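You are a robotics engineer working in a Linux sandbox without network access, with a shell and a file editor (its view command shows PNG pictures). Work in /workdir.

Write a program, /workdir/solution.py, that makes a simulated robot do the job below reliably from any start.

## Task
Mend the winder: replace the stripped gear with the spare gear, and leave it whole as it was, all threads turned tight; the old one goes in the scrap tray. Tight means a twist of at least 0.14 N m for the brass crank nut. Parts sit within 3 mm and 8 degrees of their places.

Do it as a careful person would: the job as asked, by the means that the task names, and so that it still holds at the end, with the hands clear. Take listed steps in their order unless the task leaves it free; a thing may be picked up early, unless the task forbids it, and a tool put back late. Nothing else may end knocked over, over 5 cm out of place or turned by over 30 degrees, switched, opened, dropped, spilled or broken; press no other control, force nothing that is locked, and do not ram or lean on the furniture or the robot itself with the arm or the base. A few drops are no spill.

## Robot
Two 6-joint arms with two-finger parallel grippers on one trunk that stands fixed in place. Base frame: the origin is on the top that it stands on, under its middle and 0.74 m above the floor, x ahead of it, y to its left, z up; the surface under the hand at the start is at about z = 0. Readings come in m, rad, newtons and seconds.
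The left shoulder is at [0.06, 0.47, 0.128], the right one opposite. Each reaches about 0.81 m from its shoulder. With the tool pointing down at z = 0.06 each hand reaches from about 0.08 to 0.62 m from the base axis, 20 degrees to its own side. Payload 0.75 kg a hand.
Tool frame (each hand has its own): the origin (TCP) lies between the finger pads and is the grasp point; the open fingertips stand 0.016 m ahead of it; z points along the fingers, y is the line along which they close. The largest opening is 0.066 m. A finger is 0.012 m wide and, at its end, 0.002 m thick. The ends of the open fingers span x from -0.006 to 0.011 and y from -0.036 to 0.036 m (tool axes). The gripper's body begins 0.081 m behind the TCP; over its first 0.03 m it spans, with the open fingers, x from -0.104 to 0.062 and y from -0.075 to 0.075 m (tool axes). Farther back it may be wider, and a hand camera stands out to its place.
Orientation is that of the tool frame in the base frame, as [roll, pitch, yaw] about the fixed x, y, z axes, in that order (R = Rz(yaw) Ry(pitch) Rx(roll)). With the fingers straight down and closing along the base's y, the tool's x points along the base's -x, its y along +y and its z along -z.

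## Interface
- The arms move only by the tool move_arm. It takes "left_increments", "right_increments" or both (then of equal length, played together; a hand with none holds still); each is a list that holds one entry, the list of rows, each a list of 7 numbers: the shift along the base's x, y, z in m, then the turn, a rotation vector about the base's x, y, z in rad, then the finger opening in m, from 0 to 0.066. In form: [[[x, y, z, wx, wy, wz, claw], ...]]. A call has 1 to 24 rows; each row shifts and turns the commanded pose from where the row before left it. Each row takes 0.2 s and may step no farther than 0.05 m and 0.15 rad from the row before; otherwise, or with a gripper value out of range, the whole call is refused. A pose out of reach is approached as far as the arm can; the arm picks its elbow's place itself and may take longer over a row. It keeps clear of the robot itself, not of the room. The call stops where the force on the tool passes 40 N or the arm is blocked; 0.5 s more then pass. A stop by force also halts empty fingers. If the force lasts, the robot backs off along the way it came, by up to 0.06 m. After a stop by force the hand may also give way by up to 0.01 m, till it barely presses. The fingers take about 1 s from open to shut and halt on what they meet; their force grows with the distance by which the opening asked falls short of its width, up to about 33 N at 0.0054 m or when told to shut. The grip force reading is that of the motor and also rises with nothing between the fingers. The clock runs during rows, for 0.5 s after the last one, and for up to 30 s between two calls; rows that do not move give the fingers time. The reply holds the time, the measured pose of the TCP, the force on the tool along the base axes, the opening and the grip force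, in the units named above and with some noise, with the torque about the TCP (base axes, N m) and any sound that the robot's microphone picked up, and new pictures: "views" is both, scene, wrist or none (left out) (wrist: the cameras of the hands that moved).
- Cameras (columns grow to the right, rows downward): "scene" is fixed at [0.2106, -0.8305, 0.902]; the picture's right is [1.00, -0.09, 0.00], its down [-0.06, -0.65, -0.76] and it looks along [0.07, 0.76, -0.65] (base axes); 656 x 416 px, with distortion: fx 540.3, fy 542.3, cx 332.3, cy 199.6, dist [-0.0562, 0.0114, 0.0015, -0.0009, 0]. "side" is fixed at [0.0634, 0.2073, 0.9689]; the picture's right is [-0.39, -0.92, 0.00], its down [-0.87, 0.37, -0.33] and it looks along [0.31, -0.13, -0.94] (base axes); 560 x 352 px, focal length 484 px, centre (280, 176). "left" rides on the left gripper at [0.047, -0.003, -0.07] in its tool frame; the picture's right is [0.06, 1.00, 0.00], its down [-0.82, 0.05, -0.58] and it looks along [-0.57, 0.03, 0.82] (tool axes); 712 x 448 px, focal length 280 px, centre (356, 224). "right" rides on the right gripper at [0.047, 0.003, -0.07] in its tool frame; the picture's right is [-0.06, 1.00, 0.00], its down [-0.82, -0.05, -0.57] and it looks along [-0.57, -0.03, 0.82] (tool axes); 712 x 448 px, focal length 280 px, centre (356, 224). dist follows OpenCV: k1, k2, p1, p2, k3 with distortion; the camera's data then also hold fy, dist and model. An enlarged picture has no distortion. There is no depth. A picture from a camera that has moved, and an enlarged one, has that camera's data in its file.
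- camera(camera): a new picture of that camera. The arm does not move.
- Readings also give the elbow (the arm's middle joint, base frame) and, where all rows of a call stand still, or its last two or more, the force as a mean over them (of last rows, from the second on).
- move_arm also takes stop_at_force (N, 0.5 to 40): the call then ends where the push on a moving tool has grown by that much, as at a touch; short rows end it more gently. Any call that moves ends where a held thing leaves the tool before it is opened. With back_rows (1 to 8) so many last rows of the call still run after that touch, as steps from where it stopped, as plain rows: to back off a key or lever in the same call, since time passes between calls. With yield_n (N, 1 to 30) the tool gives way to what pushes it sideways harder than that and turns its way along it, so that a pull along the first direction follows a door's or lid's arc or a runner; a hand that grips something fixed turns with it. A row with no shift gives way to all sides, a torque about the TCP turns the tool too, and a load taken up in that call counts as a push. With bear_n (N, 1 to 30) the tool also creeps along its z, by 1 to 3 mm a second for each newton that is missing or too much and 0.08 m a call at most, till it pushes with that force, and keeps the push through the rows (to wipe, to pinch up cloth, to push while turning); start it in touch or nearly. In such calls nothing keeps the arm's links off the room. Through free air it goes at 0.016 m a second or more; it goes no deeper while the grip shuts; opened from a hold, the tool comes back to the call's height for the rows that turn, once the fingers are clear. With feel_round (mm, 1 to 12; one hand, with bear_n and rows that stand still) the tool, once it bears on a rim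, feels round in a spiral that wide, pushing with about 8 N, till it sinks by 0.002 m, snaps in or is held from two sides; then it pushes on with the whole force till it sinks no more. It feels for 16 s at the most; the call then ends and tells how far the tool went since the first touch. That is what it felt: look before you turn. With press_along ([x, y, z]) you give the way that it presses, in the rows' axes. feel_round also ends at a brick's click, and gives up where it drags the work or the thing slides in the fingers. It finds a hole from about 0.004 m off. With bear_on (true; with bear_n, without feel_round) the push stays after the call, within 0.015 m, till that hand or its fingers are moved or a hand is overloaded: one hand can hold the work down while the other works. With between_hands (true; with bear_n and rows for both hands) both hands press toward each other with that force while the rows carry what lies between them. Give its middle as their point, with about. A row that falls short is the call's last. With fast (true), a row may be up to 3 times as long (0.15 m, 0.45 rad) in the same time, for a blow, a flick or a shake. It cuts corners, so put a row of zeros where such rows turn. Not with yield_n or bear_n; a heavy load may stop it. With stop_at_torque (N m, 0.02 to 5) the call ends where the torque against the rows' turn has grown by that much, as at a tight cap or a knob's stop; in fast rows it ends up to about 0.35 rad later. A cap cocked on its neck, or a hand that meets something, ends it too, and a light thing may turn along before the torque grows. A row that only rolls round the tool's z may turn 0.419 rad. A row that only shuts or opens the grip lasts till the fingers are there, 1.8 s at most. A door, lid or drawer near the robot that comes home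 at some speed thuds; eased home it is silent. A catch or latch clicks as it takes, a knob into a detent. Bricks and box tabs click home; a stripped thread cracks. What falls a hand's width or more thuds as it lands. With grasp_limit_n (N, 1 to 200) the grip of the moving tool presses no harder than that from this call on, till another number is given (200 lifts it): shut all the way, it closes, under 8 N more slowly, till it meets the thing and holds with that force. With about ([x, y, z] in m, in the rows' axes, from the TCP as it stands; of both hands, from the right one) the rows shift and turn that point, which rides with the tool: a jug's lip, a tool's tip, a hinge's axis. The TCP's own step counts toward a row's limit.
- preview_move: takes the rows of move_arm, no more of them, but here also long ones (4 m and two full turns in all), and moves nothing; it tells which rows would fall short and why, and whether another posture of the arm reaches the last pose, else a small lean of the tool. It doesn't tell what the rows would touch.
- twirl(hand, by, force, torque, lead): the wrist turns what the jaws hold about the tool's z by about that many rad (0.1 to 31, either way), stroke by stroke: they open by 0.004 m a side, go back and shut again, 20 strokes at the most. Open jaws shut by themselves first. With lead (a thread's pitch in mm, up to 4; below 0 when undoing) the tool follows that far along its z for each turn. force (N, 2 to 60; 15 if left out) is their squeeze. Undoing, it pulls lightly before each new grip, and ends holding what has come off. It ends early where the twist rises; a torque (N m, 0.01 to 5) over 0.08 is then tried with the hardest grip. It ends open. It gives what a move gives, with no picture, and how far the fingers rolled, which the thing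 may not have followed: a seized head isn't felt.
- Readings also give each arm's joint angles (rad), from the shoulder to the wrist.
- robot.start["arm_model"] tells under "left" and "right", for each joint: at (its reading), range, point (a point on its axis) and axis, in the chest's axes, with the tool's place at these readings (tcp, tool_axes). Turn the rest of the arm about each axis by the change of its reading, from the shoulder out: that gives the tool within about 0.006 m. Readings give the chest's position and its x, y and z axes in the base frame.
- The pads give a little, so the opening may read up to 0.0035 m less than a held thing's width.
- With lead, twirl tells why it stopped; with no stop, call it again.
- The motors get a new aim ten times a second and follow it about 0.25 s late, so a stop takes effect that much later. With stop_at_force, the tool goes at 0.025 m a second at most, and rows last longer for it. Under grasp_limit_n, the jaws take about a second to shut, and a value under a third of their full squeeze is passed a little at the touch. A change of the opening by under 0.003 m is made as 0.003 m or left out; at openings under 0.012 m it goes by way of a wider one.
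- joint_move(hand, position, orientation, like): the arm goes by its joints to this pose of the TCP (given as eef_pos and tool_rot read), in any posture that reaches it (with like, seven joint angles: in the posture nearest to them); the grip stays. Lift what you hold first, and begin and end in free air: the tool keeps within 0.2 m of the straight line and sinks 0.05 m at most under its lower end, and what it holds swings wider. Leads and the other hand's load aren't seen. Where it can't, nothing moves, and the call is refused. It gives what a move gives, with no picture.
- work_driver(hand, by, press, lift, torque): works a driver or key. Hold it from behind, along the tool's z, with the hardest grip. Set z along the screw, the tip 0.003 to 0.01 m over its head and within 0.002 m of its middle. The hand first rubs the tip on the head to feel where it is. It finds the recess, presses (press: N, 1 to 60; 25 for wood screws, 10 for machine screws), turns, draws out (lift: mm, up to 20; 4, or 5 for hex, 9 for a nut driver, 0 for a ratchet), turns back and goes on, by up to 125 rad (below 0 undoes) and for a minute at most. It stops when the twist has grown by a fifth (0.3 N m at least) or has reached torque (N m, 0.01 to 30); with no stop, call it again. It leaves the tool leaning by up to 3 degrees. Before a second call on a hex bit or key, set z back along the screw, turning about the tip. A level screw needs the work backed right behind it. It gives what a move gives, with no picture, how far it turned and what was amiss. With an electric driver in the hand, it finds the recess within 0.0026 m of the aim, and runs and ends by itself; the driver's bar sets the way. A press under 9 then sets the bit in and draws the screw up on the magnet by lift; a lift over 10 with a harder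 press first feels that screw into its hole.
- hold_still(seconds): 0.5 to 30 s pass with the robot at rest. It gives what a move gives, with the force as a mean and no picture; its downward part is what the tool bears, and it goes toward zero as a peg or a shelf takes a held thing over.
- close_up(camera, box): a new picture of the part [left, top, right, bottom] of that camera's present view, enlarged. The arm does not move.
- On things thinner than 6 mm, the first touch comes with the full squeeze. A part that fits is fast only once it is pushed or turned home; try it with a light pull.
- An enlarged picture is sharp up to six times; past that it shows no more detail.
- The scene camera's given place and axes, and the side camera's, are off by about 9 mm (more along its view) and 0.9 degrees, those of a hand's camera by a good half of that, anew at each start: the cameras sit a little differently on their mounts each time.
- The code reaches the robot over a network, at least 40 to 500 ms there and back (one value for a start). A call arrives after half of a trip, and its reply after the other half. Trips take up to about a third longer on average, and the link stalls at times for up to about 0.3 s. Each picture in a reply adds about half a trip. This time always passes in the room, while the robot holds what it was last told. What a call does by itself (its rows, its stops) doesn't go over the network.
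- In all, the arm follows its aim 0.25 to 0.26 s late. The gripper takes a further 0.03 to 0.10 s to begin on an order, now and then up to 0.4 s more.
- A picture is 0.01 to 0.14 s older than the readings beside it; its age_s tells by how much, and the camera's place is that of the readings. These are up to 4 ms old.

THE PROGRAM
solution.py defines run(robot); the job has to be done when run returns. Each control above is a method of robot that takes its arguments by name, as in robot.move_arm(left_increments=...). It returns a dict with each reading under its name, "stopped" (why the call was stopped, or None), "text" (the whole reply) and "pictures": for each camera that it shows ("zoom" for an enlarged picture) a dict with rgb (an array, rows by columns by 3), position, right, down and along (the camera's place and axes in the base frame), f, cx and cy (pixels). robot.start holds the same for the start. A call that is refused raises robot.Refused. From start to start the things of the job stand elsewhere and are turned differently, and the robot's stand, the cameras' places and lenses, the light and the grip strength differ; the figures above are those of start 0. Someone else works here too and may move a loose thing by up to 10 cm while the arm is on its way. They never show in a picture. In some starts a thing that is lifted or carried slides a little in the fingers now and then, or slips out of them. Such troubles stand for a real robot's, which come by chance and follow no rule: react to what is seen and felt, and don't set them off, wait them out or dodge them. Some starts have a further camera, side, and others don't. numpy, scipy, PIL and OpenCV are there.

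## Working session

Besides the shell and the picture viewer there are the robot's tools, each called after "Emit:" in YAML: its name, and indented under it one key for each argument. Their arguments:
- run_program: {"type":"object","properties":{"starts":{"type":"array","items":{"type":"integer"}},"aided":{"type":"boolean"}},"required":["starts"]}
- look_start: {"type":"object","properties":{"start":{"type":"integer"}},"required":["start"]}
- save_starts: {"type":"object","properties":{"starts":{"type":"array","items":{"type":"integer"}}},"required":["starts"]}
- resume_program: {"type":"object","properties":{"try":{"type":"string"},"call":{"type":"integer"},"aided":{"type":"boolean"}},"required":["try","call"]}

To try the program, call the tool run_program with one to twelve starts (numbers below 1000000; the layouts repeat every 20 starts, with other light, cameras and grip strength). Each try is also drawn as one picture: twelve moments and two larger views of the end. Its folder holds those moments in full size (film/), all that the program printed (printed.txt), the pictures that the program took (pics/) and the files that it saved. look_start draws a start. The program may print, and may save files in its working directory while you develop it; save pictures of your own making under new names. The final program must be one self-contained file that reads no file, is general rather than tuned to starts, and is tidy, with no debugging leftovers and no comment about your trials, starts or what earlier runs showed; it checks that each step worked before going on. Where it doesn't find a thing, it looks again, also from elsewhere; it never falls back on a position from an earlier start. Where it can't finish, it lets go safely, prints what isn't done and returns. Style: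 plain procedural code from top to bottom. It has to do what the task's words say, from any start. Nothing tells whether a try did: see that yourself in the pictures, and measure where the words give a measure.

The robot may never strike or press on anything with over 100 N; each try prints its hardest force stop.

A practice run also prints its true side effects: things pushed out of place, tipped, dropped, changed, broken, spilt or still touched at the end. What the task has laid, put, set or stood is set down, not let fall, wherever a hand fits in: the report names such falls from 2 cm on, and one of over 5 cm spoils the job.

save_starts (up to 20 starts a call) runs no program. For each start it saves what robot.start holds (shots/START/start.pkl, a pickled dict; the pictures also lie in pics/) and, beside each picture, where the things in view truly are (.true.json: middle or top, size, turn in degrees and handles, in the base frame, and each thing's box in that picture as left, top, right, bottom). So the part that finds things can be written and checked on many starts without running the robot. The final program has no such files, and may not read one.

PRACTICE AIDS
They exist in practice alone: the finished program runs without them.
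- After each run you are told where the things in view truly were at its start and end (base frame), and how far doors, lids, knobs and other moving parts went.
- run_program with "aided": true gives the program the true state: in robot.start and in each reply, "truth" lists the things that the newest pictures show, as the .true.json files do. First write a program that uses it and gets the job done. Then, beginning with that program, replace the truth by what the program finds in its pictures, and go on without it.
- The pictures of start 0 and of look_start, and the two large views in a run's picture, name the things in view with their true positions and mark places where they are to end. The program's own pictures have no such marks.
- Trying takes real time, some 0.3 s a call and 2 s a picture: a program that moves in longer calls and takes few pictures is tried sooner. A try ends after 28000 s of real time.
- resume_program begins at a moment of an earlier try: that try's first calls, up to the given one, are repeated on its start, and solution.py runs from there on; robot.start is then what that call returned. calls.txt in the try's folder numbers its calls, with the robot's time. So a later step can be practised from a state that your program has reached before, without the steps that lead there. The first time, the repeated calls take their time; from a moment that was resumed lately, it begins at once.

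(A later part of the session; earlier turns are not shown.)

Emit:
run_program:
  starts: [21,23,28,30,34,35,36,37,38,39,45]

```text
start 21: the program ran to its end; ended at 1084 s after 574 calls; force stops 0; side effects: none; picture: runs/031_start21/film.png
truly, at the start (base frame, m): wool winder base middle [0.243, 0.13, 0.05], turned -111.0 degrees; large black gear middle [0.225, 0.083, 0.042], turned -111.0 degrees; spare gear middle [0.214, -0.132, 0.013], turned -72.0 degrees; red gear cover middle [0.238, 0.117, 0.033], turned -111.0 degrees; white winding cone middle [0.258, 0.171, 0.097], turned -111.0 degrees; red crank middle [0.22, 0.068, 0.071], turned -110.0 degrees; brass crank nut middle [0.225, 0.083, 0.076], turned -111.0 degrees; winder scrap top [0.468, -0.096, 0.004], turned -69.0 degrees; yellow spares tray middle [0.214, -0.132, 0.007], turned -72.0 degrees; scrap tray middle [0.468, -0.096, 0.013], turned -69.0 degrees; blue tray middle [0.319, 0.419, 0.007], turned -93.0 degrees; wool winder leaflet middle [0.607, 0.222, 0.133], turned -92.0 degrees; yellow corner tile middle [0.01, 0.11, 0.012], turned -91.0 degrees; red point tile middle [0.01, 0.31, 0.012], turned 131.0 degrees; yellow t-shirt middle [0.3, -0.43, 0.04], its own corners (two of the hem, then the upper outer ends) [[0.287, -0.46, 0.012], [0.296, -0.402, 0.007], [0.271, -0.344, 0.006], [0.354, -0.48, 0.006]], the middle of its top edge [0.304, -0.387, 0.051], 17% lying open
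truly, at the end (base frame, m): wool winder base middle [0.242, 0.129, 0.05], turned -111.0 degrees; large black gear middle [0.224, 0.082, 0.042], turned -110.0 degrees; spare gear middle [0.245, 0.136, 0.024], turned -3.0 degrees; red gear cover middle [0.236, 0.116, 0.033], turned -111.0 degrees; white winding cone middle [0.257, 0.17, 0.097], turned -111.0 degrees; red crank middle [0.218, 0.068, 0.071], turned -110.0 degrees; brass crank nut middle [0.224, 0.083, 0.076], turned 127.0 degrees; stripped gear middle [0.469, -0.096, 0.012], turned 51.0 degrees; winder scrap top [0.468, -0.096, 0.004], turned -69.0 degrees; yellow t-shirt middle [0.3, -0.43, 0.04], its own corners (two of the hem, then the upper outer ends) [[0.287, -0.46, 0.012], [0.296, -0.402, 0.007], [0.271, -0.344, 0.006], [0.354, -0.48, 0.006]], the middle of its top edge [0.304, -0.387, 0.051], 17% lying open; blue tray middle [0.319, 0.419, 0.007], turned -93.0 degrees; cream sewing basket middle [0.402, -0.422, 0.028], turned -90.0 degrees; pink t-shirt middle [0.503, -0.425, 0.037], its own corners (two of the hem, then the upper outer ends) [[0.459, -0.426, 0.006], [0.504, -0.439, 0.006], [0.553, -0.503, 0.006], [0.495, -0.322, 0.009]], the middle of its top edge [0.553, -0.396, 0.007], 20% lying open; red point tile middle [0.01, 0.31, 0.012], turned 131.0 degrees; yellow spares tray middle [0.214, -0.132, 0.007], turned -72.0 degrees
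The winder is mended, and the stripped gear is in the scrap tray.

start 23: the program ran to its end; ended at 889 s after 556 calls; force stops 0; side effects: none; picture: runs/031_start23/film.png
truly, at the start (base frame, m): wool winder base middle [0.332, 0.123, 0.05], turned -59.0 degrees; large black gear middle [0.357, 0.08, 0.042], turned -59.0 degrees; spare gear middle [0.254, -0.135, 0.013], turned -128.0 degrees; red gear cover middle [0.339, 0.111, 0.033], turned -59.0 degrees; white winding cone middle [0.309, 0.161, 0.097], turned -59.0 degrees; red crank middle [0.365, 0.067, 0.071], turned -59.0 degrees; brass crank nut middle [0.357, 0.08, 0.076], turned -59.0 degrees; winder scrap top [0.425, -0.094, 0.004], turned -76.0 degrees; yellow spares tray middle [0.254, -0.135, 0.007], turned -128.0 degrees; scrap tray middle [0.425, -0.094, 0.013], turned -76.0 degrees; wool winder leaflet middle [0.608, 0.159, 0.133], turned -89.0 degrees; yellow corner tile middle [0.01, 0.11, 0.012], turned -91.0 degrees; blue tray middle [0.337, 0.455, 0.007], turned -89.0 degrees; red point tile middle [0.01, 0.31, 0.012], turned 131.0 degrees; yellow t-shirt middle [0.3, -0.429, 0.04], its own corners (two of the hem, then the upper outer ends) [[0.287, -0.46, 0.012], [0.297, -0.402, 0.007], [0.271, -0.344, 0.006], [0.354, -0.48, 0.006]], the middle of its top edge [0.304, -0.387, 0.051], 17% lying open
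truly, at the end (base frame, m): wool winder base middle [0.331, 0.123, 0.05], turned -60.0 degrees; large black gear middle [0.356, 0.08, 0.042], turned -59.0 degrees; spare gear middle [0.327, 0.129, 0.024], turned -166.0 degrees; red gear cover middle [0.338, 0.111, 0.033], turned -60.0 degrees; white winding cone middle [0.309, 0.161, 0.097], turned -60.0 degrees; red crank middle [0.364, 0.066, 0.071], turned -59.0 degrees; brass crank nut middle [0.356, 0.08, 0.076], turned 18.0 degrees; stripped gear middle [0.427, -0.093, 0.012], turned -46.0 degrees; winder scrap top [0.425, -0.094, 0.004], turned -76.0 degrees; yellow t-shirt middle [0.3, -0.429, 0.04], its own corners (two of the hem, then the upper outer ends) [[0.287, -0.46, 0.012], [0.297, -0.402, 0.007], [0.271, -0.344, 0.006], [0.354, -0.48, 0.006]], the middle of its top edge [0.304, -0.387, 0.051], 17% lying open; blue tray middle [0.337, 0.455, 0.007], turned -89.0 degrees; cream sewing basket middle [0.402, -0.422, 0.028], turned -90.0 degrees; pink t-shirt middle [0.503, -0.425, 0.037], its own corners (two of the hem, then the upper outer ends) [[0.459, -0.425, 0.006], [0.504, -0.438, 0.006], [0.554, -0.502, 0.006], [0.496, -0.322, 0.009]], the middle of its top edge [0.553, -0.396, 0.007], 20% lying open; red point tile middle [0.01, 0.31, 0.012], turned 131.0 degrees; yellow spares tray middle [0.254, -0.135, 0.007], turned -128.0 degrees
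truly, parts that move: pink mailer front wall turns from 90 (shut) to 0 (open) degrees: 0 at the start, 0 to 0 on the way, 0 at the end; pink mailer right front ear turns from 90 (shut) to 0 (open) degrees: -0 at the start, -0 to -0 on the way, -0 at the end; pink mailer right inner wall turns from 90 (shut) to 0 (open) degrees: -0 at the start, -0 to -0 on the way, -0 at the end; pink mailer left inner wall turns from 90 (shut) to 0 (open) degrees: -0 at the start, -0 to -0 on the way, -0 at the end
The winder is mended, and the stripped gear is in the scrap tray.

start 28: the program ran to its end; ended at 921 s after 563 calls; force stops 0; side effects: none; picture: runs/031_start28/film.png
truly, at the start (base frame, m): wool winder base middle [0.229, 0.139, 0.05], turned -114.0 degrees; large black gear middle [0.208, 0.093, 0.042], turned -114.0 degrees; spare gear middle [0.235, -0.072, 0.013], turned -100.0 degrees; red gear cover middle [0.223, 0.126, 0.033], turned -114.0 degrees; white winding cone middle [0.247, 0.179, 0.097], turned -114.0 degrees; red crank middle [0.202, 0.079, 0.071], turned -114.0 degrees; brass crank nut middle [0.208, 0.093, 0.076], turned -114.0 degrees; winder scrap top [0.417, -0.106, 0.004], turned -119.0 degrees; yellow t-shirt middle [0.3, -0.43, 0.04], its own corners (two of the hem, then the upper outer ends) [[0.287, -0.46, 0.012], [0.296, -0.402, 0.007], [0.271, -0.344, 0.006], [0.354, -0.48, 0.006]], the middle of its top edge [0.304, -0.387, 0.051], 17% lying open; cream sewing basket middle [0.402, -0.422, 0.028], turned -90.0 degrees; blue tray middle [0.344, 0.404, 0.007], turned -89.0 degrees; pink t-shirt middle [0.503, -0.425, 0.037], its own corners (two of the hem, then the upper outer ends) [[0.459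, -0.426, 0.006], [0.504, -0.439, 0.006], [0.553, -0.503, 0.006], [0.495, -0.322, 0.009]], the middle of its top edge [0.553, -0.396, 0.007], 20% lying open; red point tile middle [0.01, 0.31, 0.012], turned 131.0 degrees; wool winder leaflet middle [0.61, 0.13, 0.133], turned -90.0 degrees
truly, at the end (base frame, m): wool winder base middle [0.229, 0.137, 0.05], turned -114.0 degrees; large black gear middle [0.208, 0.091, 0.042], turned -114.0 degrees; spare gear middle [0.232, 0.143, 0.024], turned 146.0 degrees; red gear cover middle [0.224, 0.124, 0.033], turned -114.0 degrees; white winding cone middle [0.247, 0.177, 0.097], turned -115.0 degrees; red crank middle [0.202, 0.077, 0.071], turned -114.0 degrees; brass crank nut middle [0.209, 0.091, 0.076], turned -129.0 degrees; stripped gear middle [0.417, -0.106, 0.012], turned 31.0 degrees; winder scrap top [0.417, -0.106, 0.004], turned -119.0 degrees; yellow t-shirt middle [0.3, -0.43, 0.04], its own corners (two of the hem, then the upper outer ends) [[0.287, -0.46, 0.012], [0.296, -0.402, 0.007], [0.271, -0.344, 0.006], [0.354, -0.48, 0.006]], the middle of its top edge [0.304, -0.387, 0.051], 17% lying open; blue tray middle [0.344, 0.404, 0.007], turned -89.0 degrees; cream sewing basket middle [0.402, -0.422, 0.028], turned -90.0 degrees; pink t-shirt middle [0.503, -0.425, 0.037], its own corners (two of the hem, then the upper outer ends) [[0.459, -0.426, 0.006], [0.504, -0.439, 0.006], [0.553, -0.503, 0.006], [0.495, -0.322, 0.009]], the middle of its top edge [0.553, -0.396, 0.007], 20% lying open; red point tile middle [0.01, 0.31, 0.012], turned 131.0 degrees
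The winder is mended, and the stripped gear is in the scrap tray.

start 30: the program ran to its end; ended at 936 s after 558 calls; force stops 0; side effects: none; picture: runs/031_start30/film.png
truly, at the start (base frame, m): wool winder base middle [0.235, -0.062, 0.05], turned -126.0 degrees; large black gear middle [0.206, -0.102, 0.042], turned -126.0 degrees; spare gear middle [0.245, -0.266, 0.013], turned -81.0 degrees; red gear cover middle [0.227, -0.073, 0.033], turned -126.0 degrees; white winding cone middle [0.261, -0.027, 0.097], turned -126.0 degrees; red crank middle [0.197, -0.115, 0.071], turned -126.0 degrees; brass crank nut middle [0.206, -0.102, 0.076], turned -126.0 degrees; winder scrap top [0.438, -0.337, 0.004], turned -80.0 degrees; scrap tray middle [0.438, -0.337, 0.013], turned -80.0 degrees; yellow spares tray middle [0.245, -0.266, 0.007], turned -81.0 degrees; blue tray middle [0.312, 0.256, 0.007], turned -110.0 degrees; pink t-shirt middle [0.503, -0.625, 0.037], its own corners (two of the hem, then the upper outer ends) [[0.459, -0.625, 0.006], [0.504, -0.638, 0.006], [0.554, -0.702, 0.006], [0.496, -0.522, 0.009]], the middle of its top edge [0.553, -0.596, 0.007], 20% lying open; yellow t-shirt middle [0.301, -0.629, 0.04], its own corners (two of the hem, then the upper outer ends) [[0.287, -0.66, 0.012], [0.297, -0.602, 0.007], [0.271, -0.544, 0.006], [0.354, -0.68, 0.006]], the middle of its top edge [0.304, -0.587, 0.051], 17% lying open; cream sewing basket middle [0.402, -0.622, 0.028], turned -90.0 degrees; wool winder leaflet middle [0.61, -0.07, 0.133], turned -90.0 degrees; red point tile middle [0.01, 0.11, 0.012], turned 131.0 degrees
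truly, at the end (base frame, m): wool winder base middle [0.235, -0.062, 0.05], turned -127.0 degrees; large black gear middle [0.205, -0.101, 0.042], turned -127.0 degrees; spare gear middle [0.239, -0.056, 0.024], turned -27.0 degrees; red gear cover middle [0.226, -0.073, 0.033], turned -127.0 degrees; white winding cone middle [0.261, -0.026, 0.097], turned -126.0 degrees; red crank middle [0.195, -0.114, 0.071], turned -127.0 degrees; brass crank nut middle [0.205, -0.102, 0.076], turned 55.0 degrees; stripped gear middle [0.439, -0.336, 0.012], turned -140.0 degrees; winder scrap top [0.438, -0.337, 0.004], turned -80.0 degrees; yellow t-shirt middle [0.301, -0.629, 0.04], its own corners (two of the hem, then the upper outer ends) [[0.287, -0.66, 0.012], [0.297, -0.602, 0.007], [0.271, -0.544, 0.006], [0.354, -0.68, 0.006]], the middle of its top edge [0.304, -0.587, 0.051], 17% lying open; yellow spares tray middle [0.245, -0.266, 0.007], turned -81.0 degrees; blue tray middle [0.312, 0.256, 0.007], turned -110.0 degrees; scrap tray middle [0.438, -0.337, 0.013], turned -80.0 degrees; cream sewing basket middle [0.402, -0.622, 0.028], turned -90.0 degrees; pink t-shirt middle [0.503, -0.625, 0.037], its own corners (two of the hem, then the upper outer ends) [[0.459, -0.625, 0.006], [0.504, -0.638, 0.006], [0.554, -0.702, 0.006], [0.496, -0.522, 0.009]], the middle of its top edge [0.553, -0.596, 0.007], 20% lying open
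the cover is not where it was; trying again
The winder is mended, and the stripped gear is in the scrap tray.

start 34: the program ran to its end; ended at 934 s after 572 calls; force stops 0; side effects: none; picture: runs/031_start34/film.png
truly, at the start (base frame, m): wool winder base middle [0.24, 0.133, 0.05], turned -90.0 degrees; large black gear middle [0.24, 0.083, 0.042], turned -90.0 degrees; spare gear middle [0.208, -0.076, 0.013], turned -61.0 degrees; red gear cover middle [0.24, 0.119, 0.033], turned -90.0 degrees; white winding cone middle [0.24, 0.177, 0.097], turned -90.0 degrees; red crank middle [0.24, 0.067, 0.071], turned -90.0 degrees; brass crank nut middle [0.24, 0.083, 0.076], turned -90.0 degrees; winder scrap top [0.415, -0.106, 0.004], turned -105.0 degrees; yellow t-shirt middle [0.3, -0.43, 0.04], its own corners (two of the hem, then the upper outer ends) [[0.287, -0.46, 0.012], [0.296, -0.402, 0.007], [0.271, -0.344, 0.006], [0.354, -0.48, 0.006]], the middle of its top edge [0.304, -0.387, 0.051], 17% lying open; cream sewing basket middle [0.402, -0.422, 0.028], turned -90.0 degrees; blue tray middle [0.314, 0.448, 0.007], turned -95.0 degrees; pink t-shirt middle [0.503, -0.425, 0.037], its own corners (two of the hem, then the upper outer ends) [[0.459, -0.426, 0.006], [0.504, -0.439, 0.006], [0.553, -0.503, 0.006], [0.495, -0.322, 0.009]], the middle of its top edge [0.553, -0.396, 0.007], 20% lying open; wool winder leaflet middle [0.607, 0.155, 0.133], turned -90.0 degrees; red point tile middle [0.01, 0.31, 0.012], turned 131.0 degrees
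truly, at the end (base frame, m): wool winder base middle [0.24, 0.132, 0.05], turned -90.0 degrees; large black gear middle [0.24, 0.082, 0.042], turned -90.0 degrees; spare gear middle [0.24, 0.139, 0.024], turned 59.0 degrees; red gear cover middle [0.241, 0.118, 0.033], turned -90.0 degrees; white winding cone middle [0.241, 0.177, 0.097], turned -90.0 degrees; red crank middle [0.24, 0.066, 0.071], turned -90.0 degrees; brass crank nut middle [0.24, 0.082, 0.076], turned 113.0 degrees; stripped gear middle [0.415, -0.106, 0.012], turned 15.0 degrees; winder scrap top [0.415, -0.106, 0.004], turned -105.0 degrees; yellow t-shirt middle [0.3, -0.43, 0.04], its own corners (two of the hem, then the upper outer ends) [[0.287, -0.46, 0.012], [0.296, -0.402, 0.007], [0.271, -0.344, 0.006], [0.354, -0.48, 0.006]], the middle of its top edge [0.304, -0.387, 0.051], 17% lying open; blue tray middle [0.315, 0.448, 0.007], turned -95.0 degrees; cream sewing basket middle [0.402, -0.422, 0.028], turned -90.0 degrees; pink t-shirt middle [0.503, -0.425, 0.037], its own corners (two of the hem, then the upper outer ends) [[0.459, -0.426, 0.006], [0.504, -0.439, 0.006], [0.553, -0.503, 0.006], [0.495, -0.322, 0.009]], the middle of its top edge [0.553, -0.396, 0.007], 20% lying open; red point tile middle [0.01, 0.31, 0.012], turned 131.0 degrees
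The winder is mended, and the stripped gear is in the scrap tray.

start 35: the program ran to its end; ended at 926 s after 599 calls; force stops 0; side effects: none; picture: runs/031_start35/film.png
truly, at the start (base frame, m): wool winder base middle [0.31, -0.099, 0.05], turned -137.0 degrees; large black gear middle [0.274, -0.133, 0.042], turned -137.0 degrees; spare gear middle [0.219, -0.315, 0.013], turned -92.0 degrees; red gear cover middle [0.3, -0.109, 0.033], turned -137.0 degrees; white winding cone middle [0.342, -0.069, 0.097], turned -137.0 degrees; red crank middle [0.262, -0.144, 0.071], turned -137.0 degrees; brass crank nut middle [0.274, -0.133, 0.076], turned -137.0 degrees; winder scrap top [0.443, -0.296, 0.004], turned -92.0 degrees; yellow spares tray middle [0.219, -0.315, 0.007], turned -92.0 degrees; scrap tray middle [0.443, -0.296, 0.013], turned -92.0 degrees; blue tray middle [0.312, 0.252, 0.007], turned -75.0 degrees; yellow t-shirt middle [0.301, -0.629, 0.04], its own corners (two of the hem, then the upper outer ends) [[0.287, -0.66, 0.012], [0.297, -0.602, 0.007], [0.271, -0.544, 0.006], [0.354, -0.68, 0.006]], the middle of its top edge [0.304, -0.587, 0.051], 17% lying open
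truly, at the end (base frame, m): wool winder base middle [0.309, -0.099, 0.05], turned -137.0 degrees; large black gear middle [0.272, -0.133, 0.042], turned -139.0 degrees; spare gear middle [0.315, -0.094, 0.024], turned -49.0 degrees; red gear cover middle [0.298, -0.109, 0.033], turned -137.0 degrees; white winding cone middle [0.341, -0.07, 0.097], turned -138.0 degrees; red crank middle [0.26, -0.143, 0.071], turned -138.0 degrees; brass crank nut middle [0.272, -0.132, 0.076], turned 6.0 degrees; stripped gear middle [0.442, -0.292, 0.012], turned -152.0 degrees; winder scrap top [0.441, -0.292, 0.004], turned -92.0 degrees; yellow t-shirt middle [0.301, -0.629, 0.04], its own corners (two of the hem, then the upper outer ends) [[0.287, -0.66, 0.012], [0.297, -0.602, 0.007], [0.271, -0.544, 0.006], [0.354, -0.68, 0.006]], the middle of its top edge [0.304, -0.587, 0.051], 17% lying open; yellow spares tray middle [0.219, -0.315, 0.007], turned -92.0 degrees; blue tray middle [0.312, 0.252, 0.007], turned -75.0 degrees; cream sewing basket middle [0.402, -0.622, 0.028], turned -90.0 degrees; scrap tray middle [0.441, -0.292, 0.013], turned -92.0 degrees; pink t-shirt middle [0.503, -0.625, 0.037], its own corners (two of the hem, then the upper outer ends) [[0.459, -0.625, 0.006], [0.504, -0.638, 0.006], [0.554, -0.702, 0.006], [0.496, -0.522, 0.009]], the middle of its top edge [0.553, -0.596, 0.007], 20% lying open
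the nut has swung in the fingers; trying again
the nut lay askew in the fingers; trying again
The winder is mended, and the stripped gear is in the scrap tray.

start 36: the program ran to its end; ended at 436 s after 238 calls; force stops 1, the hardest at 40 N; side effects: none; picture: runs/031_start36/film.png
truly, at the start (base frame, m): wool winder base middle [0.391, 0.129, 0.05], turned -126.0 degrees; large black gear middle [0.361, 0.089, 0.042], turned -126.0 degrees; spare gear middle [0.252, -0.135, 0.013], turned -99.0 degrees; red gear cover middle [0.382, 0.118, 0.033], turned -126.0 degrees; white winding cone middle [0.417, 0.165, 0.097], turned -126.0 degrees; red crank middle [0.352, 0.077, 0.071], turned -126.0 degrees; brass crank nut middle [0.361, 0.089, 0.076], turned -126.0 degrees; winder scrap top [0.417, -0.147, 0.004], turned -101.0 degrees; scrap tray middle [0.417, -0.147, 0.013], turned -101.0 degrees; yellow spares tray middle [0.252, -0.135, 0.007], turned -99.0 degrees; wool winder leaflet middle [0.61, 0.13, 0.133], turned -90.0 degrees; blue tray middle [0.315, 0.446, 0.007], turned -96.0 degrees; yellow t-shirt middle [0.3, -0.43, 0.04], its own corners (two of the hem, then the upper outer ends) [[0.287, -0.46, 0.012], [0.296, -0.402, 0.007], [0.271, -0.344, 0.006], [0.354, -0.48, 0.006]], the middle of its top edge [0.304, -0.387, 0.051], 17% lying open; red point tile middle [0.01, 0.31, 0.012], turned 131.0 degrees; cream sewing basket middle [0.402, -0.422, 0.028], turned -90.0 degrees; yellow corner tile middle [0.01, 0.11, 0.012], turned -91.0 degrees
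truly, at the end (base frame, m): wool winder base middle [0.39, 0.129, 0.05], turned -126.0 degrees; large black gear middle [0.36, 0.089, 0.042], turned -127.0 degrees; spare gear middle [0.252, -0.135, 0.013], turned -99.0 degrees; red gear cover middle [0.382, 0.118, 0.033], turned -127.0 degrees; white winding cone middle [0.416, 0.164, 0.097], turned -126.0 degrees; red crank middle [0.351, 0.077, 0.071], turned -127.0 degrees; brass crank nut middle [0.351, 0.196, 0.007], turned -69.0 degrees; winder scrap top [0.417, -0.147, 0.004], turned -101.0 degrees; yellow t-shirt middle [0.3, -0.43, 0.04], its own corners (two of the hem, then the upper outer ends) [[0.287, -0.46, 0.012], [0.296, -0.402, 0.007], [0.271, -0.344, 0.006], [0.354, -0.48, 0.006]], the middle of its top edge [0.304, -0.387, 0.051], 17% lying open; blue tray middle [0.315, 0.446, 0.007], turned -96.0 degrees; cream sewing basket middle [0.402, -0.422, 0.028], turned -90.0 degrees; pink t-shirt middle [0.503, -0.425, 0.037], its own corners (two of the hem, then the upper outer ends) [[0.459, -0.426, 0.006], [0.504, -0.439, 0.006], [0.553, -0.503, 0.006], [0.495, -0.322, 0.009]], the middle of its top edge [0.553, -0.396, 0.007], 20% lying open; red point tile middle [0.01, 0.31, 0.012], turned 131.0 degrees; yellow spares tray middle [0.252, -0.135, 0.007], turned -99.0 degrees; scrap tray middle [0.417, -0.147, 0.013], turned -101.0 degrees
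the left arm was stopped: stopped in row 11 (left hand): the held thing left the tool; the commanded pose is now the measured one; trying again
something is in the way of the left hand; trying again
something is in the way of the left hand; trying again
something is in the way of the left hand; trying again
the left arm was stopped: stopped in row 4 (left hand): the force on the tool passed its limit at 40 N (the readings are from after the stop); the commanded pose is now the measured one; trying again
something is in the way of the left hand; trying again
something is in the way of the left hand; trying again
something is in the way of the left hand; trying again
something is in the way of the left hand; trying again
Stopping, because it has gone wrong too often. Not done: take the nut off, take the crank off, take the cone off, take the cover off, put the stripped gear in the scrap tray, fit the spare gear, fit the cover, fit the cone, fit the crank, fit the nut, tighten the nut.

start 37: the program ran to its end; ended at 915 s after 560 calls; force stops 0; side effects: none; picture: runs/031_start37/film.png
truly, at the start (base frame, m): wool winder base middle [0.221, 0.084, 0.05], turned -77.0 degrees; large black gear middle [0.232, 0.036, 0.042], turned -77.0 degrees; spare gear middle [0.211, -0.119, 0.013], turned -99.0 degrees; red gear cover middle [0.224, 0.071, 0.033], turned -77.0 degrees; white winding cone middle [0.211, 0.127, 0.097], turned -77.0 degrees; red crank middle [0.236, 0.02, 0.071], turned -77.0 degrees; brass crank nut middle [0.232, 0.036, 0.076], turned -77.0 degrees; winder scrap top [0.406, -0.129, 0.004], turned -95.0 degrees; scrap tray middle [0.406, -0.129, 0.013], turned -95.0 degrees; yellow spares tray middle [0.211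, -0.119, 0.007], turned -99.0 degrees; blue tray middle [0.315, 0.405, 0.007], turned -105.0 degrees; wool winder leaflet middle [0.61, 0.13, 0.133], turned -90.0 degrees; red point tile middle [0.01, 0.31, 0.012], turned 131.0 degrees; yellow t-shirt middle [0.3, -0.429, 0.04], its own corners (two of the hem, then the upper outer ends) [[0.287, -0.46, 0.012], [0.297, -0.402, 0.007], [0.271, -0.344, 0.006], [0.354, -0.48, 0.006]], the middle of its top edge [0.304, -0.387, 0.051], 17% lying open; yellow corner tile middle [0.01, 0.11, 0.012], turned -91.0 degrees; cream sewing basket middle [0.402, -0.422, 0.028], turned -90.0 degrees
truly, at the end (base frame, m): wool winder base middle [0.221, 0.084, 0.05], turned -77.0 degrees; large black gear middle [0.232, 0.035, 0.042], turned -78.0 degrees; spare gear middle [0.218, 0.091, 0.024], turned 154.0 degrees; red gear cover middle [0.224, 0.07, 0.033], turned -77.0 degrees; white winding cone middle [0.211, 0.126, 0.097], turned -80.0 degrees; red crank middle [0.236, 0.02, 0.071], turned -78.0 degrees; brass crank nut middle [0.232, 0.036, 0.076], turned -48.0 degrees; stripped gear middle [0.407, -0.13, 0.012], turned 55.0 degrees; winder scrap top [0.406, -0.129, 0.004], turned -95.0 degrees; yellow t-shirt middle [0.3, -0.429, 0.04], its own corners (two of the hem, then the upper outer ends) [[0.287, -0.46, 0.012], [0.297, -0.402, 0.007], [0.271, -0.344, 0.006], [0.354, -0.48, 0.006]], the middle of its top edge [0.304, -0.387, 0.051], 17% lying open; blue tray middle [0.316, 0.405, 0.007], turned -105.0 degrees; cream sewing basket middle [0.402, -0.422, 0.028], turned -90.0 degrees; pink t-shirt middle [0.503, -0.425, 0.037], its own corners (two of the hem, then the upper outer ends) [[0.459, -0.425, 0.006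], [0.504, -0.438, 0.006], [0.554, -0.502, 0.006], [0.496, -0.322, 0.009]], the middle of its top edge [0.553, -0.396, 0.007], 20% lying open; red point tile middle [0.01, 0.31, 0.012], turned 131.0 degrees; yellow spares tray middle [0.211, -0.119, 0.007], turned -99.0 degrees; scrap tray middle [0.406, -0.129, 0.013], turned -95.0 degrees
The winder is mended, and the stripped gear is in the scrap tray.

start 38: the program ran to its end; ended at 1059 s after 615 calls; force stops 0; side effects: none; picture: runs/031_start38/film.png
truly, at the start (base frame, m): wool winder base middle [0.305, 0.093, 0.05], turned -84.0 degrees; large black gear middle [0.31, 0.043, 0.042], turned -84.0 degrees; spindle pinion middle [0.301, 0.136, 0.041], turned -84.0 degrees; spare gear middle [0.266, -0.119, 0.013], turned -104.0 degrees; red gear cover middle [0.307, 0.079, 0.033], turned -84.0 degrees; white winding cone middle [0.301, 0.136, 0.097], turned -84.0 degrees; red crank middle [0.312, 0.027, 0.071], turned -84.0 degrees; brass crank nut middle [0.31, 0.043, 0.076], turned -84.0 degrees; winder scrap top [0.41, -0.106, 0.004], turned -84.0 degrees; yellow spares tray middle [0.266, -0.119, 0.007], turned -104.0 degrees; scrap tray middle [0.41, -0.106, 0.013], turned -84.0 degrees; blue tray middle [0.346, 0.457, 0.007], turned -91.0 degrees; wool winder leaflet middle [0.6, 0.084, 0.133], turned -92.0 degrees; red point tile middle [0.01, 0.31, 0.012], turned 131.0 degrees; yellow corner tile middle [0.01, 0.11, 0.012], turned -91.0 degrees; yellow t-shirt middle [0.3, -0.429, 0.04], its own corners (two of the hem, then the upper outer ends) [[0.287, -0.46, 0.012], [0.297, -0.402, 0.007], [0.271, -0.344, 0.006], [0.354, -0.48, 0.006]], the middle of its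 top edge [0.304, -0.387, 0.051], 17% lying open
truly, at the end (base frame, m): wool winder base middle [0.306, 0.092, 0.05], turned -84.0 degrees; large black gear middle [0.311, 0.042, 0.042], turned -84.0 degrees; spindle pinion middle [0.301, 0.135, 0.041], turned -83.0 degrees; spare gear middle [0.305, 0.099, 0.024], turned -159.0 degrees; red gear cover middle [0.307, 0.078, 0.033], turned -84.0 degrees; white winding cone middle [0.301, 0.135, 0.097], turned -83.0 degrees; red crank middle [0.312, 0.026, 0.071], turned -84.0 degrees; brass crank nut middle [0.311, 0.042, 0.076], turned 16.0 degrees; stripped gear middle [0.412, -0.106, 0.012], turned 7.0 degrees; winder scrap top [0.41, -0.106, 0.004], turned -84.0 degrees; yellow t-shirt middle [0.3, -0.429, 0.04], its own corners (two of the hem, then the upper outer ends) [[0.287, -0.46, 0.012], [0.297, -0.402, 0.007], [0.271, -0.344, 0.006], [0.354, -0.48, 0.006]], the middle of its top edge [0.304, -0.387, 0.051], 17% lying open; blue tray middle [0.346, 0.456, 0.007], turned -91.0 degrees; cream sewing basket middle [0.402, -0.422, 0.028], turned -90.0 degrees; pink t-shirt middle [0.503, -0.425, 0.037], its own corners (two of the hem, then the upper outer ends) [[0.459, -0.425, 0.006], [0.504, -0.438, 0.006], [0.554, -0.502, 0.006], [0.496, -0.322, 0.009]], the middle of its top edge [0.553, -0.396, 0.007], 20% lying open; red point tile middle [0.01, 0.31, 0.012], turned 131.0 degrees; yellow spares tray middle [0.266, -0.119, 0.007], turned -104.0 degrees
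the cover is not where it was; trying again
The winder is mended, and the stripped gear is in the scrap tray.

start 39: the program ran to its end; ended at 1483 s after 768 calls; force stops 0; side effects: none; picture: runs/031_start39/film.png
truly, at the start (base frame, m): wool winder base middle [0.401, -0.114, 0.05], turned -68.0 degrees; large black gear middle [0.42, -0.161, 0.042], turned -68.0 degrees; spare gear middle [0.222, -0.282, 0.013], turned -102.0 degrees; red gear cover middle [0.406, -0.127, 0.033], turned -68.0 degrees; white winding cone middle [0.384, -0.074, 0.097], turned -68.0 degrees; red crank middle [0.426, -0.175, 0.071], turned -68.0 degrees; brass crank nut middle [0.42, -0.161, 0.076], turned -68.0 degrees; winder scrap top [0.414, -0.349, 0.004], turned -94.0 degrees; yellow spares tray middle [0.222, -0.282, 0.007], turned -102.0 degrees; scrap tray middle [0.414, -0.349, 0.013], turned -94.0 degrees; blue tray middle [0.309, 0.251, 0.007], turned -90.0 degrees; wool winder leaflet middle [0.61, -0.07, 0.133], turned -90.0 degrees; yellow t-shirt middle [0.301, -0.629, 0.04], its own corners (two of the hem, then the upper outer ends) [[0.287, -0.66, 0.012], [0.297, -0.602, 0.007], [0.271, -0.544, 0.006], [0.354, -0.68, 0.006]], the middle of its top edge [0.304, -0.587, 0.051], 17% lying open
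truly, at the end (base frame, m): wool winder base middle [0.401, -0.116, 0.05], turned -68.0 degrees; large black gear middle [0.419, -0.163, 0.042], turned -69.0 degrees; spare gear middle [0.398, -0.109, 0.024], turned 39.0 degrees; red gear cover middle [0.406, -0.129, 0.033], turned -68.0 degrees; white winding cone middle [0.385, -0.076, 0.097], turned -68.0 degrees; red crank middle [0.425, -0.178, 0.071], turned -69.0 degrees; brass crank nut middle [0.419, -0.163, 0.076], turned 151.0 degrees; stripped gear middle [0.417, -0.349, 0.012], turned 27.0 degrees; winder scrap top [0.415, -0.349, 0.004], turned -94.0 degrees; yellow t-shirt middle [0.301, -0.629, 0.04], its own corners (two of the hem, then the upper outer ends) [[0.287, -0.66, 0.012], [0.297, -0.602, 0.007], [0.271, -0.544, 0.006], [0.354, -0.68, 0.006]], the middle of its top edge [0.304, -0.587, 0.051], 17% lying open; yellow spares tray middle [0.222, -0.281, 0.007], turned -102.0 degrees; scrap tray middle [0.415, -0.349, 0.013], turned -94.0 degrees; blue tray middle [0.309, 0.251, 0.007], turned -90.0 degrees; cream sewing basket middle [0.402, -0.622, 0.028], turned -90.0 degrees; pink t-shirt middle [0.503, -0.625, 0.037], its own corners (two of the hem, then the upper outer ends) [[0.459, -0.625, 0.006], [0.504, -0.638, 0.006], [0.554, -0.702, 0.006], [0.496, -0.522, 0.009]], the middle of its top edge [0.553, -0.596, 0.007], 20% lying open
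the right arm was stopped: stopped in row 6 (right hand): the held thing left the tool; the commanded pose is now the measured one; trying again
the nut lay askew in the fingers; trying again
the nut lay askew in the fingers; trying again
the nut lay askew in the fingers; trying again
the nut lay askew in the fingers; trying again
The winder is mended, and the stripped gear is in the scrap tray.

start 45: the program ran to its end; ended at 1008 s after 593 calls; force stops 0; side effects: none; picture: runs/031_start45/film.png
truly, at the start (base frame, m): wool winder base middle [0.192, 0.092, 0.05], turned -100.0 degrees; large black gear middle [0.183, 0.042, 0.042], turned -100.0 degrees; spare gear middle [0.213, -0.122, 0.013], turned -90.0 degrees; red gear cover middle [0.189, 0.078, 0.033], turned -100.0 degrees; white winding cone middle [0.199, 0.135, 0.097], turned -100.0 degrees; red crank middle [0.18, 0.027, 0.071], turned -100.0 degrees; brass crank nut middle [0.183, 0.042, 0.076], turned -100.0 degrees; winder scrap top [0.412, -0.123, 0.004], turned -81.0 degrees; scrap tray middle [0.412, -0.123, 0.013], turned -81.0 degrees; yellow spares tray middle [0.213, -0.122, 0.007], turned -90.0 degrees; wool winder leaflet middle [0.606, 0.118, 0.133], turned -90.0 degrees; blue tray middle [0.322, 0.426, 0.007], turned -94.0 degrees; yellow t-shirt middle [0.3, -0.43, 0.04], its own corners (two of the hem, then the upper outer ends) [[0.287, -0.46, 0.012], [0.296, -0.402, 0.007], [0.271, -0.344, 0.006], [0.354, -0.48, 0.006]], the middle of its top edge [0.304, -0.387, 0.051], 17% lying open; red point tile middle [0.01, 0.31, 0.012], turned 131.0 degrees; cream sewing basket middle [0.402, -0.422, 0.028], turned -90.0 degrees; yellow corner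 tile middle [0.01, 0.11, 0.012], turned -91.0 degrees
truly, at the end (base frame, m): wool winder base middle [0.191, 0.091, 0.05], turned -100.0 degrees; large black gear middle [0.182, 0.042, 0.042], turned -100.0 degrees; spare gear middle [0.192, 0.098, 0.024], turned -160.0 degrees; red gear cover middle [0.187, 0.078, 0.033], turned -100.0 degrees; white winding cone middle [0.198, 0.135, 0.097], turned -99.0 degrees; red crank middle [0.179, 0.027, 0.071], turned -100.0 degrees; brass crank nut middle [0.182, 0.042, 0.076], turned -139.0 degrees; stripped gear middle [0.413, -0.122, 0.012], turned 40.0 degrees; winder scrap top [0.412, -0.123, 0.004], turned -81.0 degrees; yellow t-shirt middle [0.3, -0.43, 0.04], its own corners (two of the hem, then the upper outer ends) [[0.287, -0.46, 0.012], [0.296, -0.402, 0.007], [0.271, -0.344, 0.006], [0.354, -0.48, 0.006]], the middle of its top edge [0.304, -0.387, 0.051], 17% lying open; blue tray middle [0.322, 0.426, 0.007], turned -94.0 degrees; cream sewing basket middle [0.402, -0.422, 0.028], turned -90.0 degrees; pink t-shirt middle [0.503, -0.425, 0.037], its own corners (two of the hem, then the upper outer ends) [[0.459, -0.426, 0.006], [0.504, -0.439, 0.006], [0.553, -0.503, 0.006], [0.495, -0.322, 0.009]], the middle of its top edge [0.553, -0.396, 0.007], 20% lying open; red point tile middle [0.01, 0.31, 0.012], turned 131.0 degrees; yellow spares tray middle [0.213, -0.122, 0.007], turned -90.0 degrees; scrap tray middle [0.412, -0.123, 0.013], turned -81.0 degrees
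the cover is not where it was; trying again
The winder is mended, and the stripped gear is in the scrap tray.
```

```bash
cd /workdir; ls dev runs | head -150
```

```text
dev:
W18.pkl
__pycache__
an1.py
an10.py
an11.py
an12.py
an13.py
an14.py
an15.py
an16.py
an17.py
an18.py
an19.py
an2.py
an20.py
an21.py
an22.py
an23.py
an24.py
an25.py
an26.py
an27.py
an28.py
an29.py
an3.py
an30.py
an4.py
an5.py
an6.py
an7.py
an8.py
an9.py
build.py
c1.py
c2.py
calls.py
dbg.py
e1.py
e2.py
ed.py
ed1.py
ed2.py
ed3.py
f1.py
f2.py
f3.py
f4.py
g1.py
g2.py
g3.py
g4.py
g5.py
g6.py
grid.py
kin.py
lg.sh
lint.py
ov.py
p1_geom.py
p2_arm.py
p3_model.py
p3_old.py
p4_parts.py
p5_room.py
p6_handle.py
p7_job.py
rec.py
shapes0.py
shapes1.py
util.py
vw.py
x1.py
x2.py
x3.py
xlib.py
xp.py

runs:
002_start7
003_start7
004_start7
005_start0
006_start0
007_start2
008_start14
009_start14
010_start14
011_start14
011_start7
012_start14
013_start14
014_start14
015_start14
016_start14
017_start14
018_start14
019_start14
020_start14
021_start14
022_start14
023_start0
023_start14
023_start2
023_start7
024_start1
024_start10
024_start3
025_start11
025_start12
025_start15
025_start4
025_start5
025_start6
025_start8
025_start9
026_start4
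027_start8
028_start8
029_start8
030_start20
030_start22
030_start24
030_start25
030_start26
030_start27
030_start29
030_start31
030_start32
030_start33
031_start21
031_start23
031_start28
031_start30
031_start34
031_start35
031_start36
031_start37
031_start38
031_start39
031_start45
```

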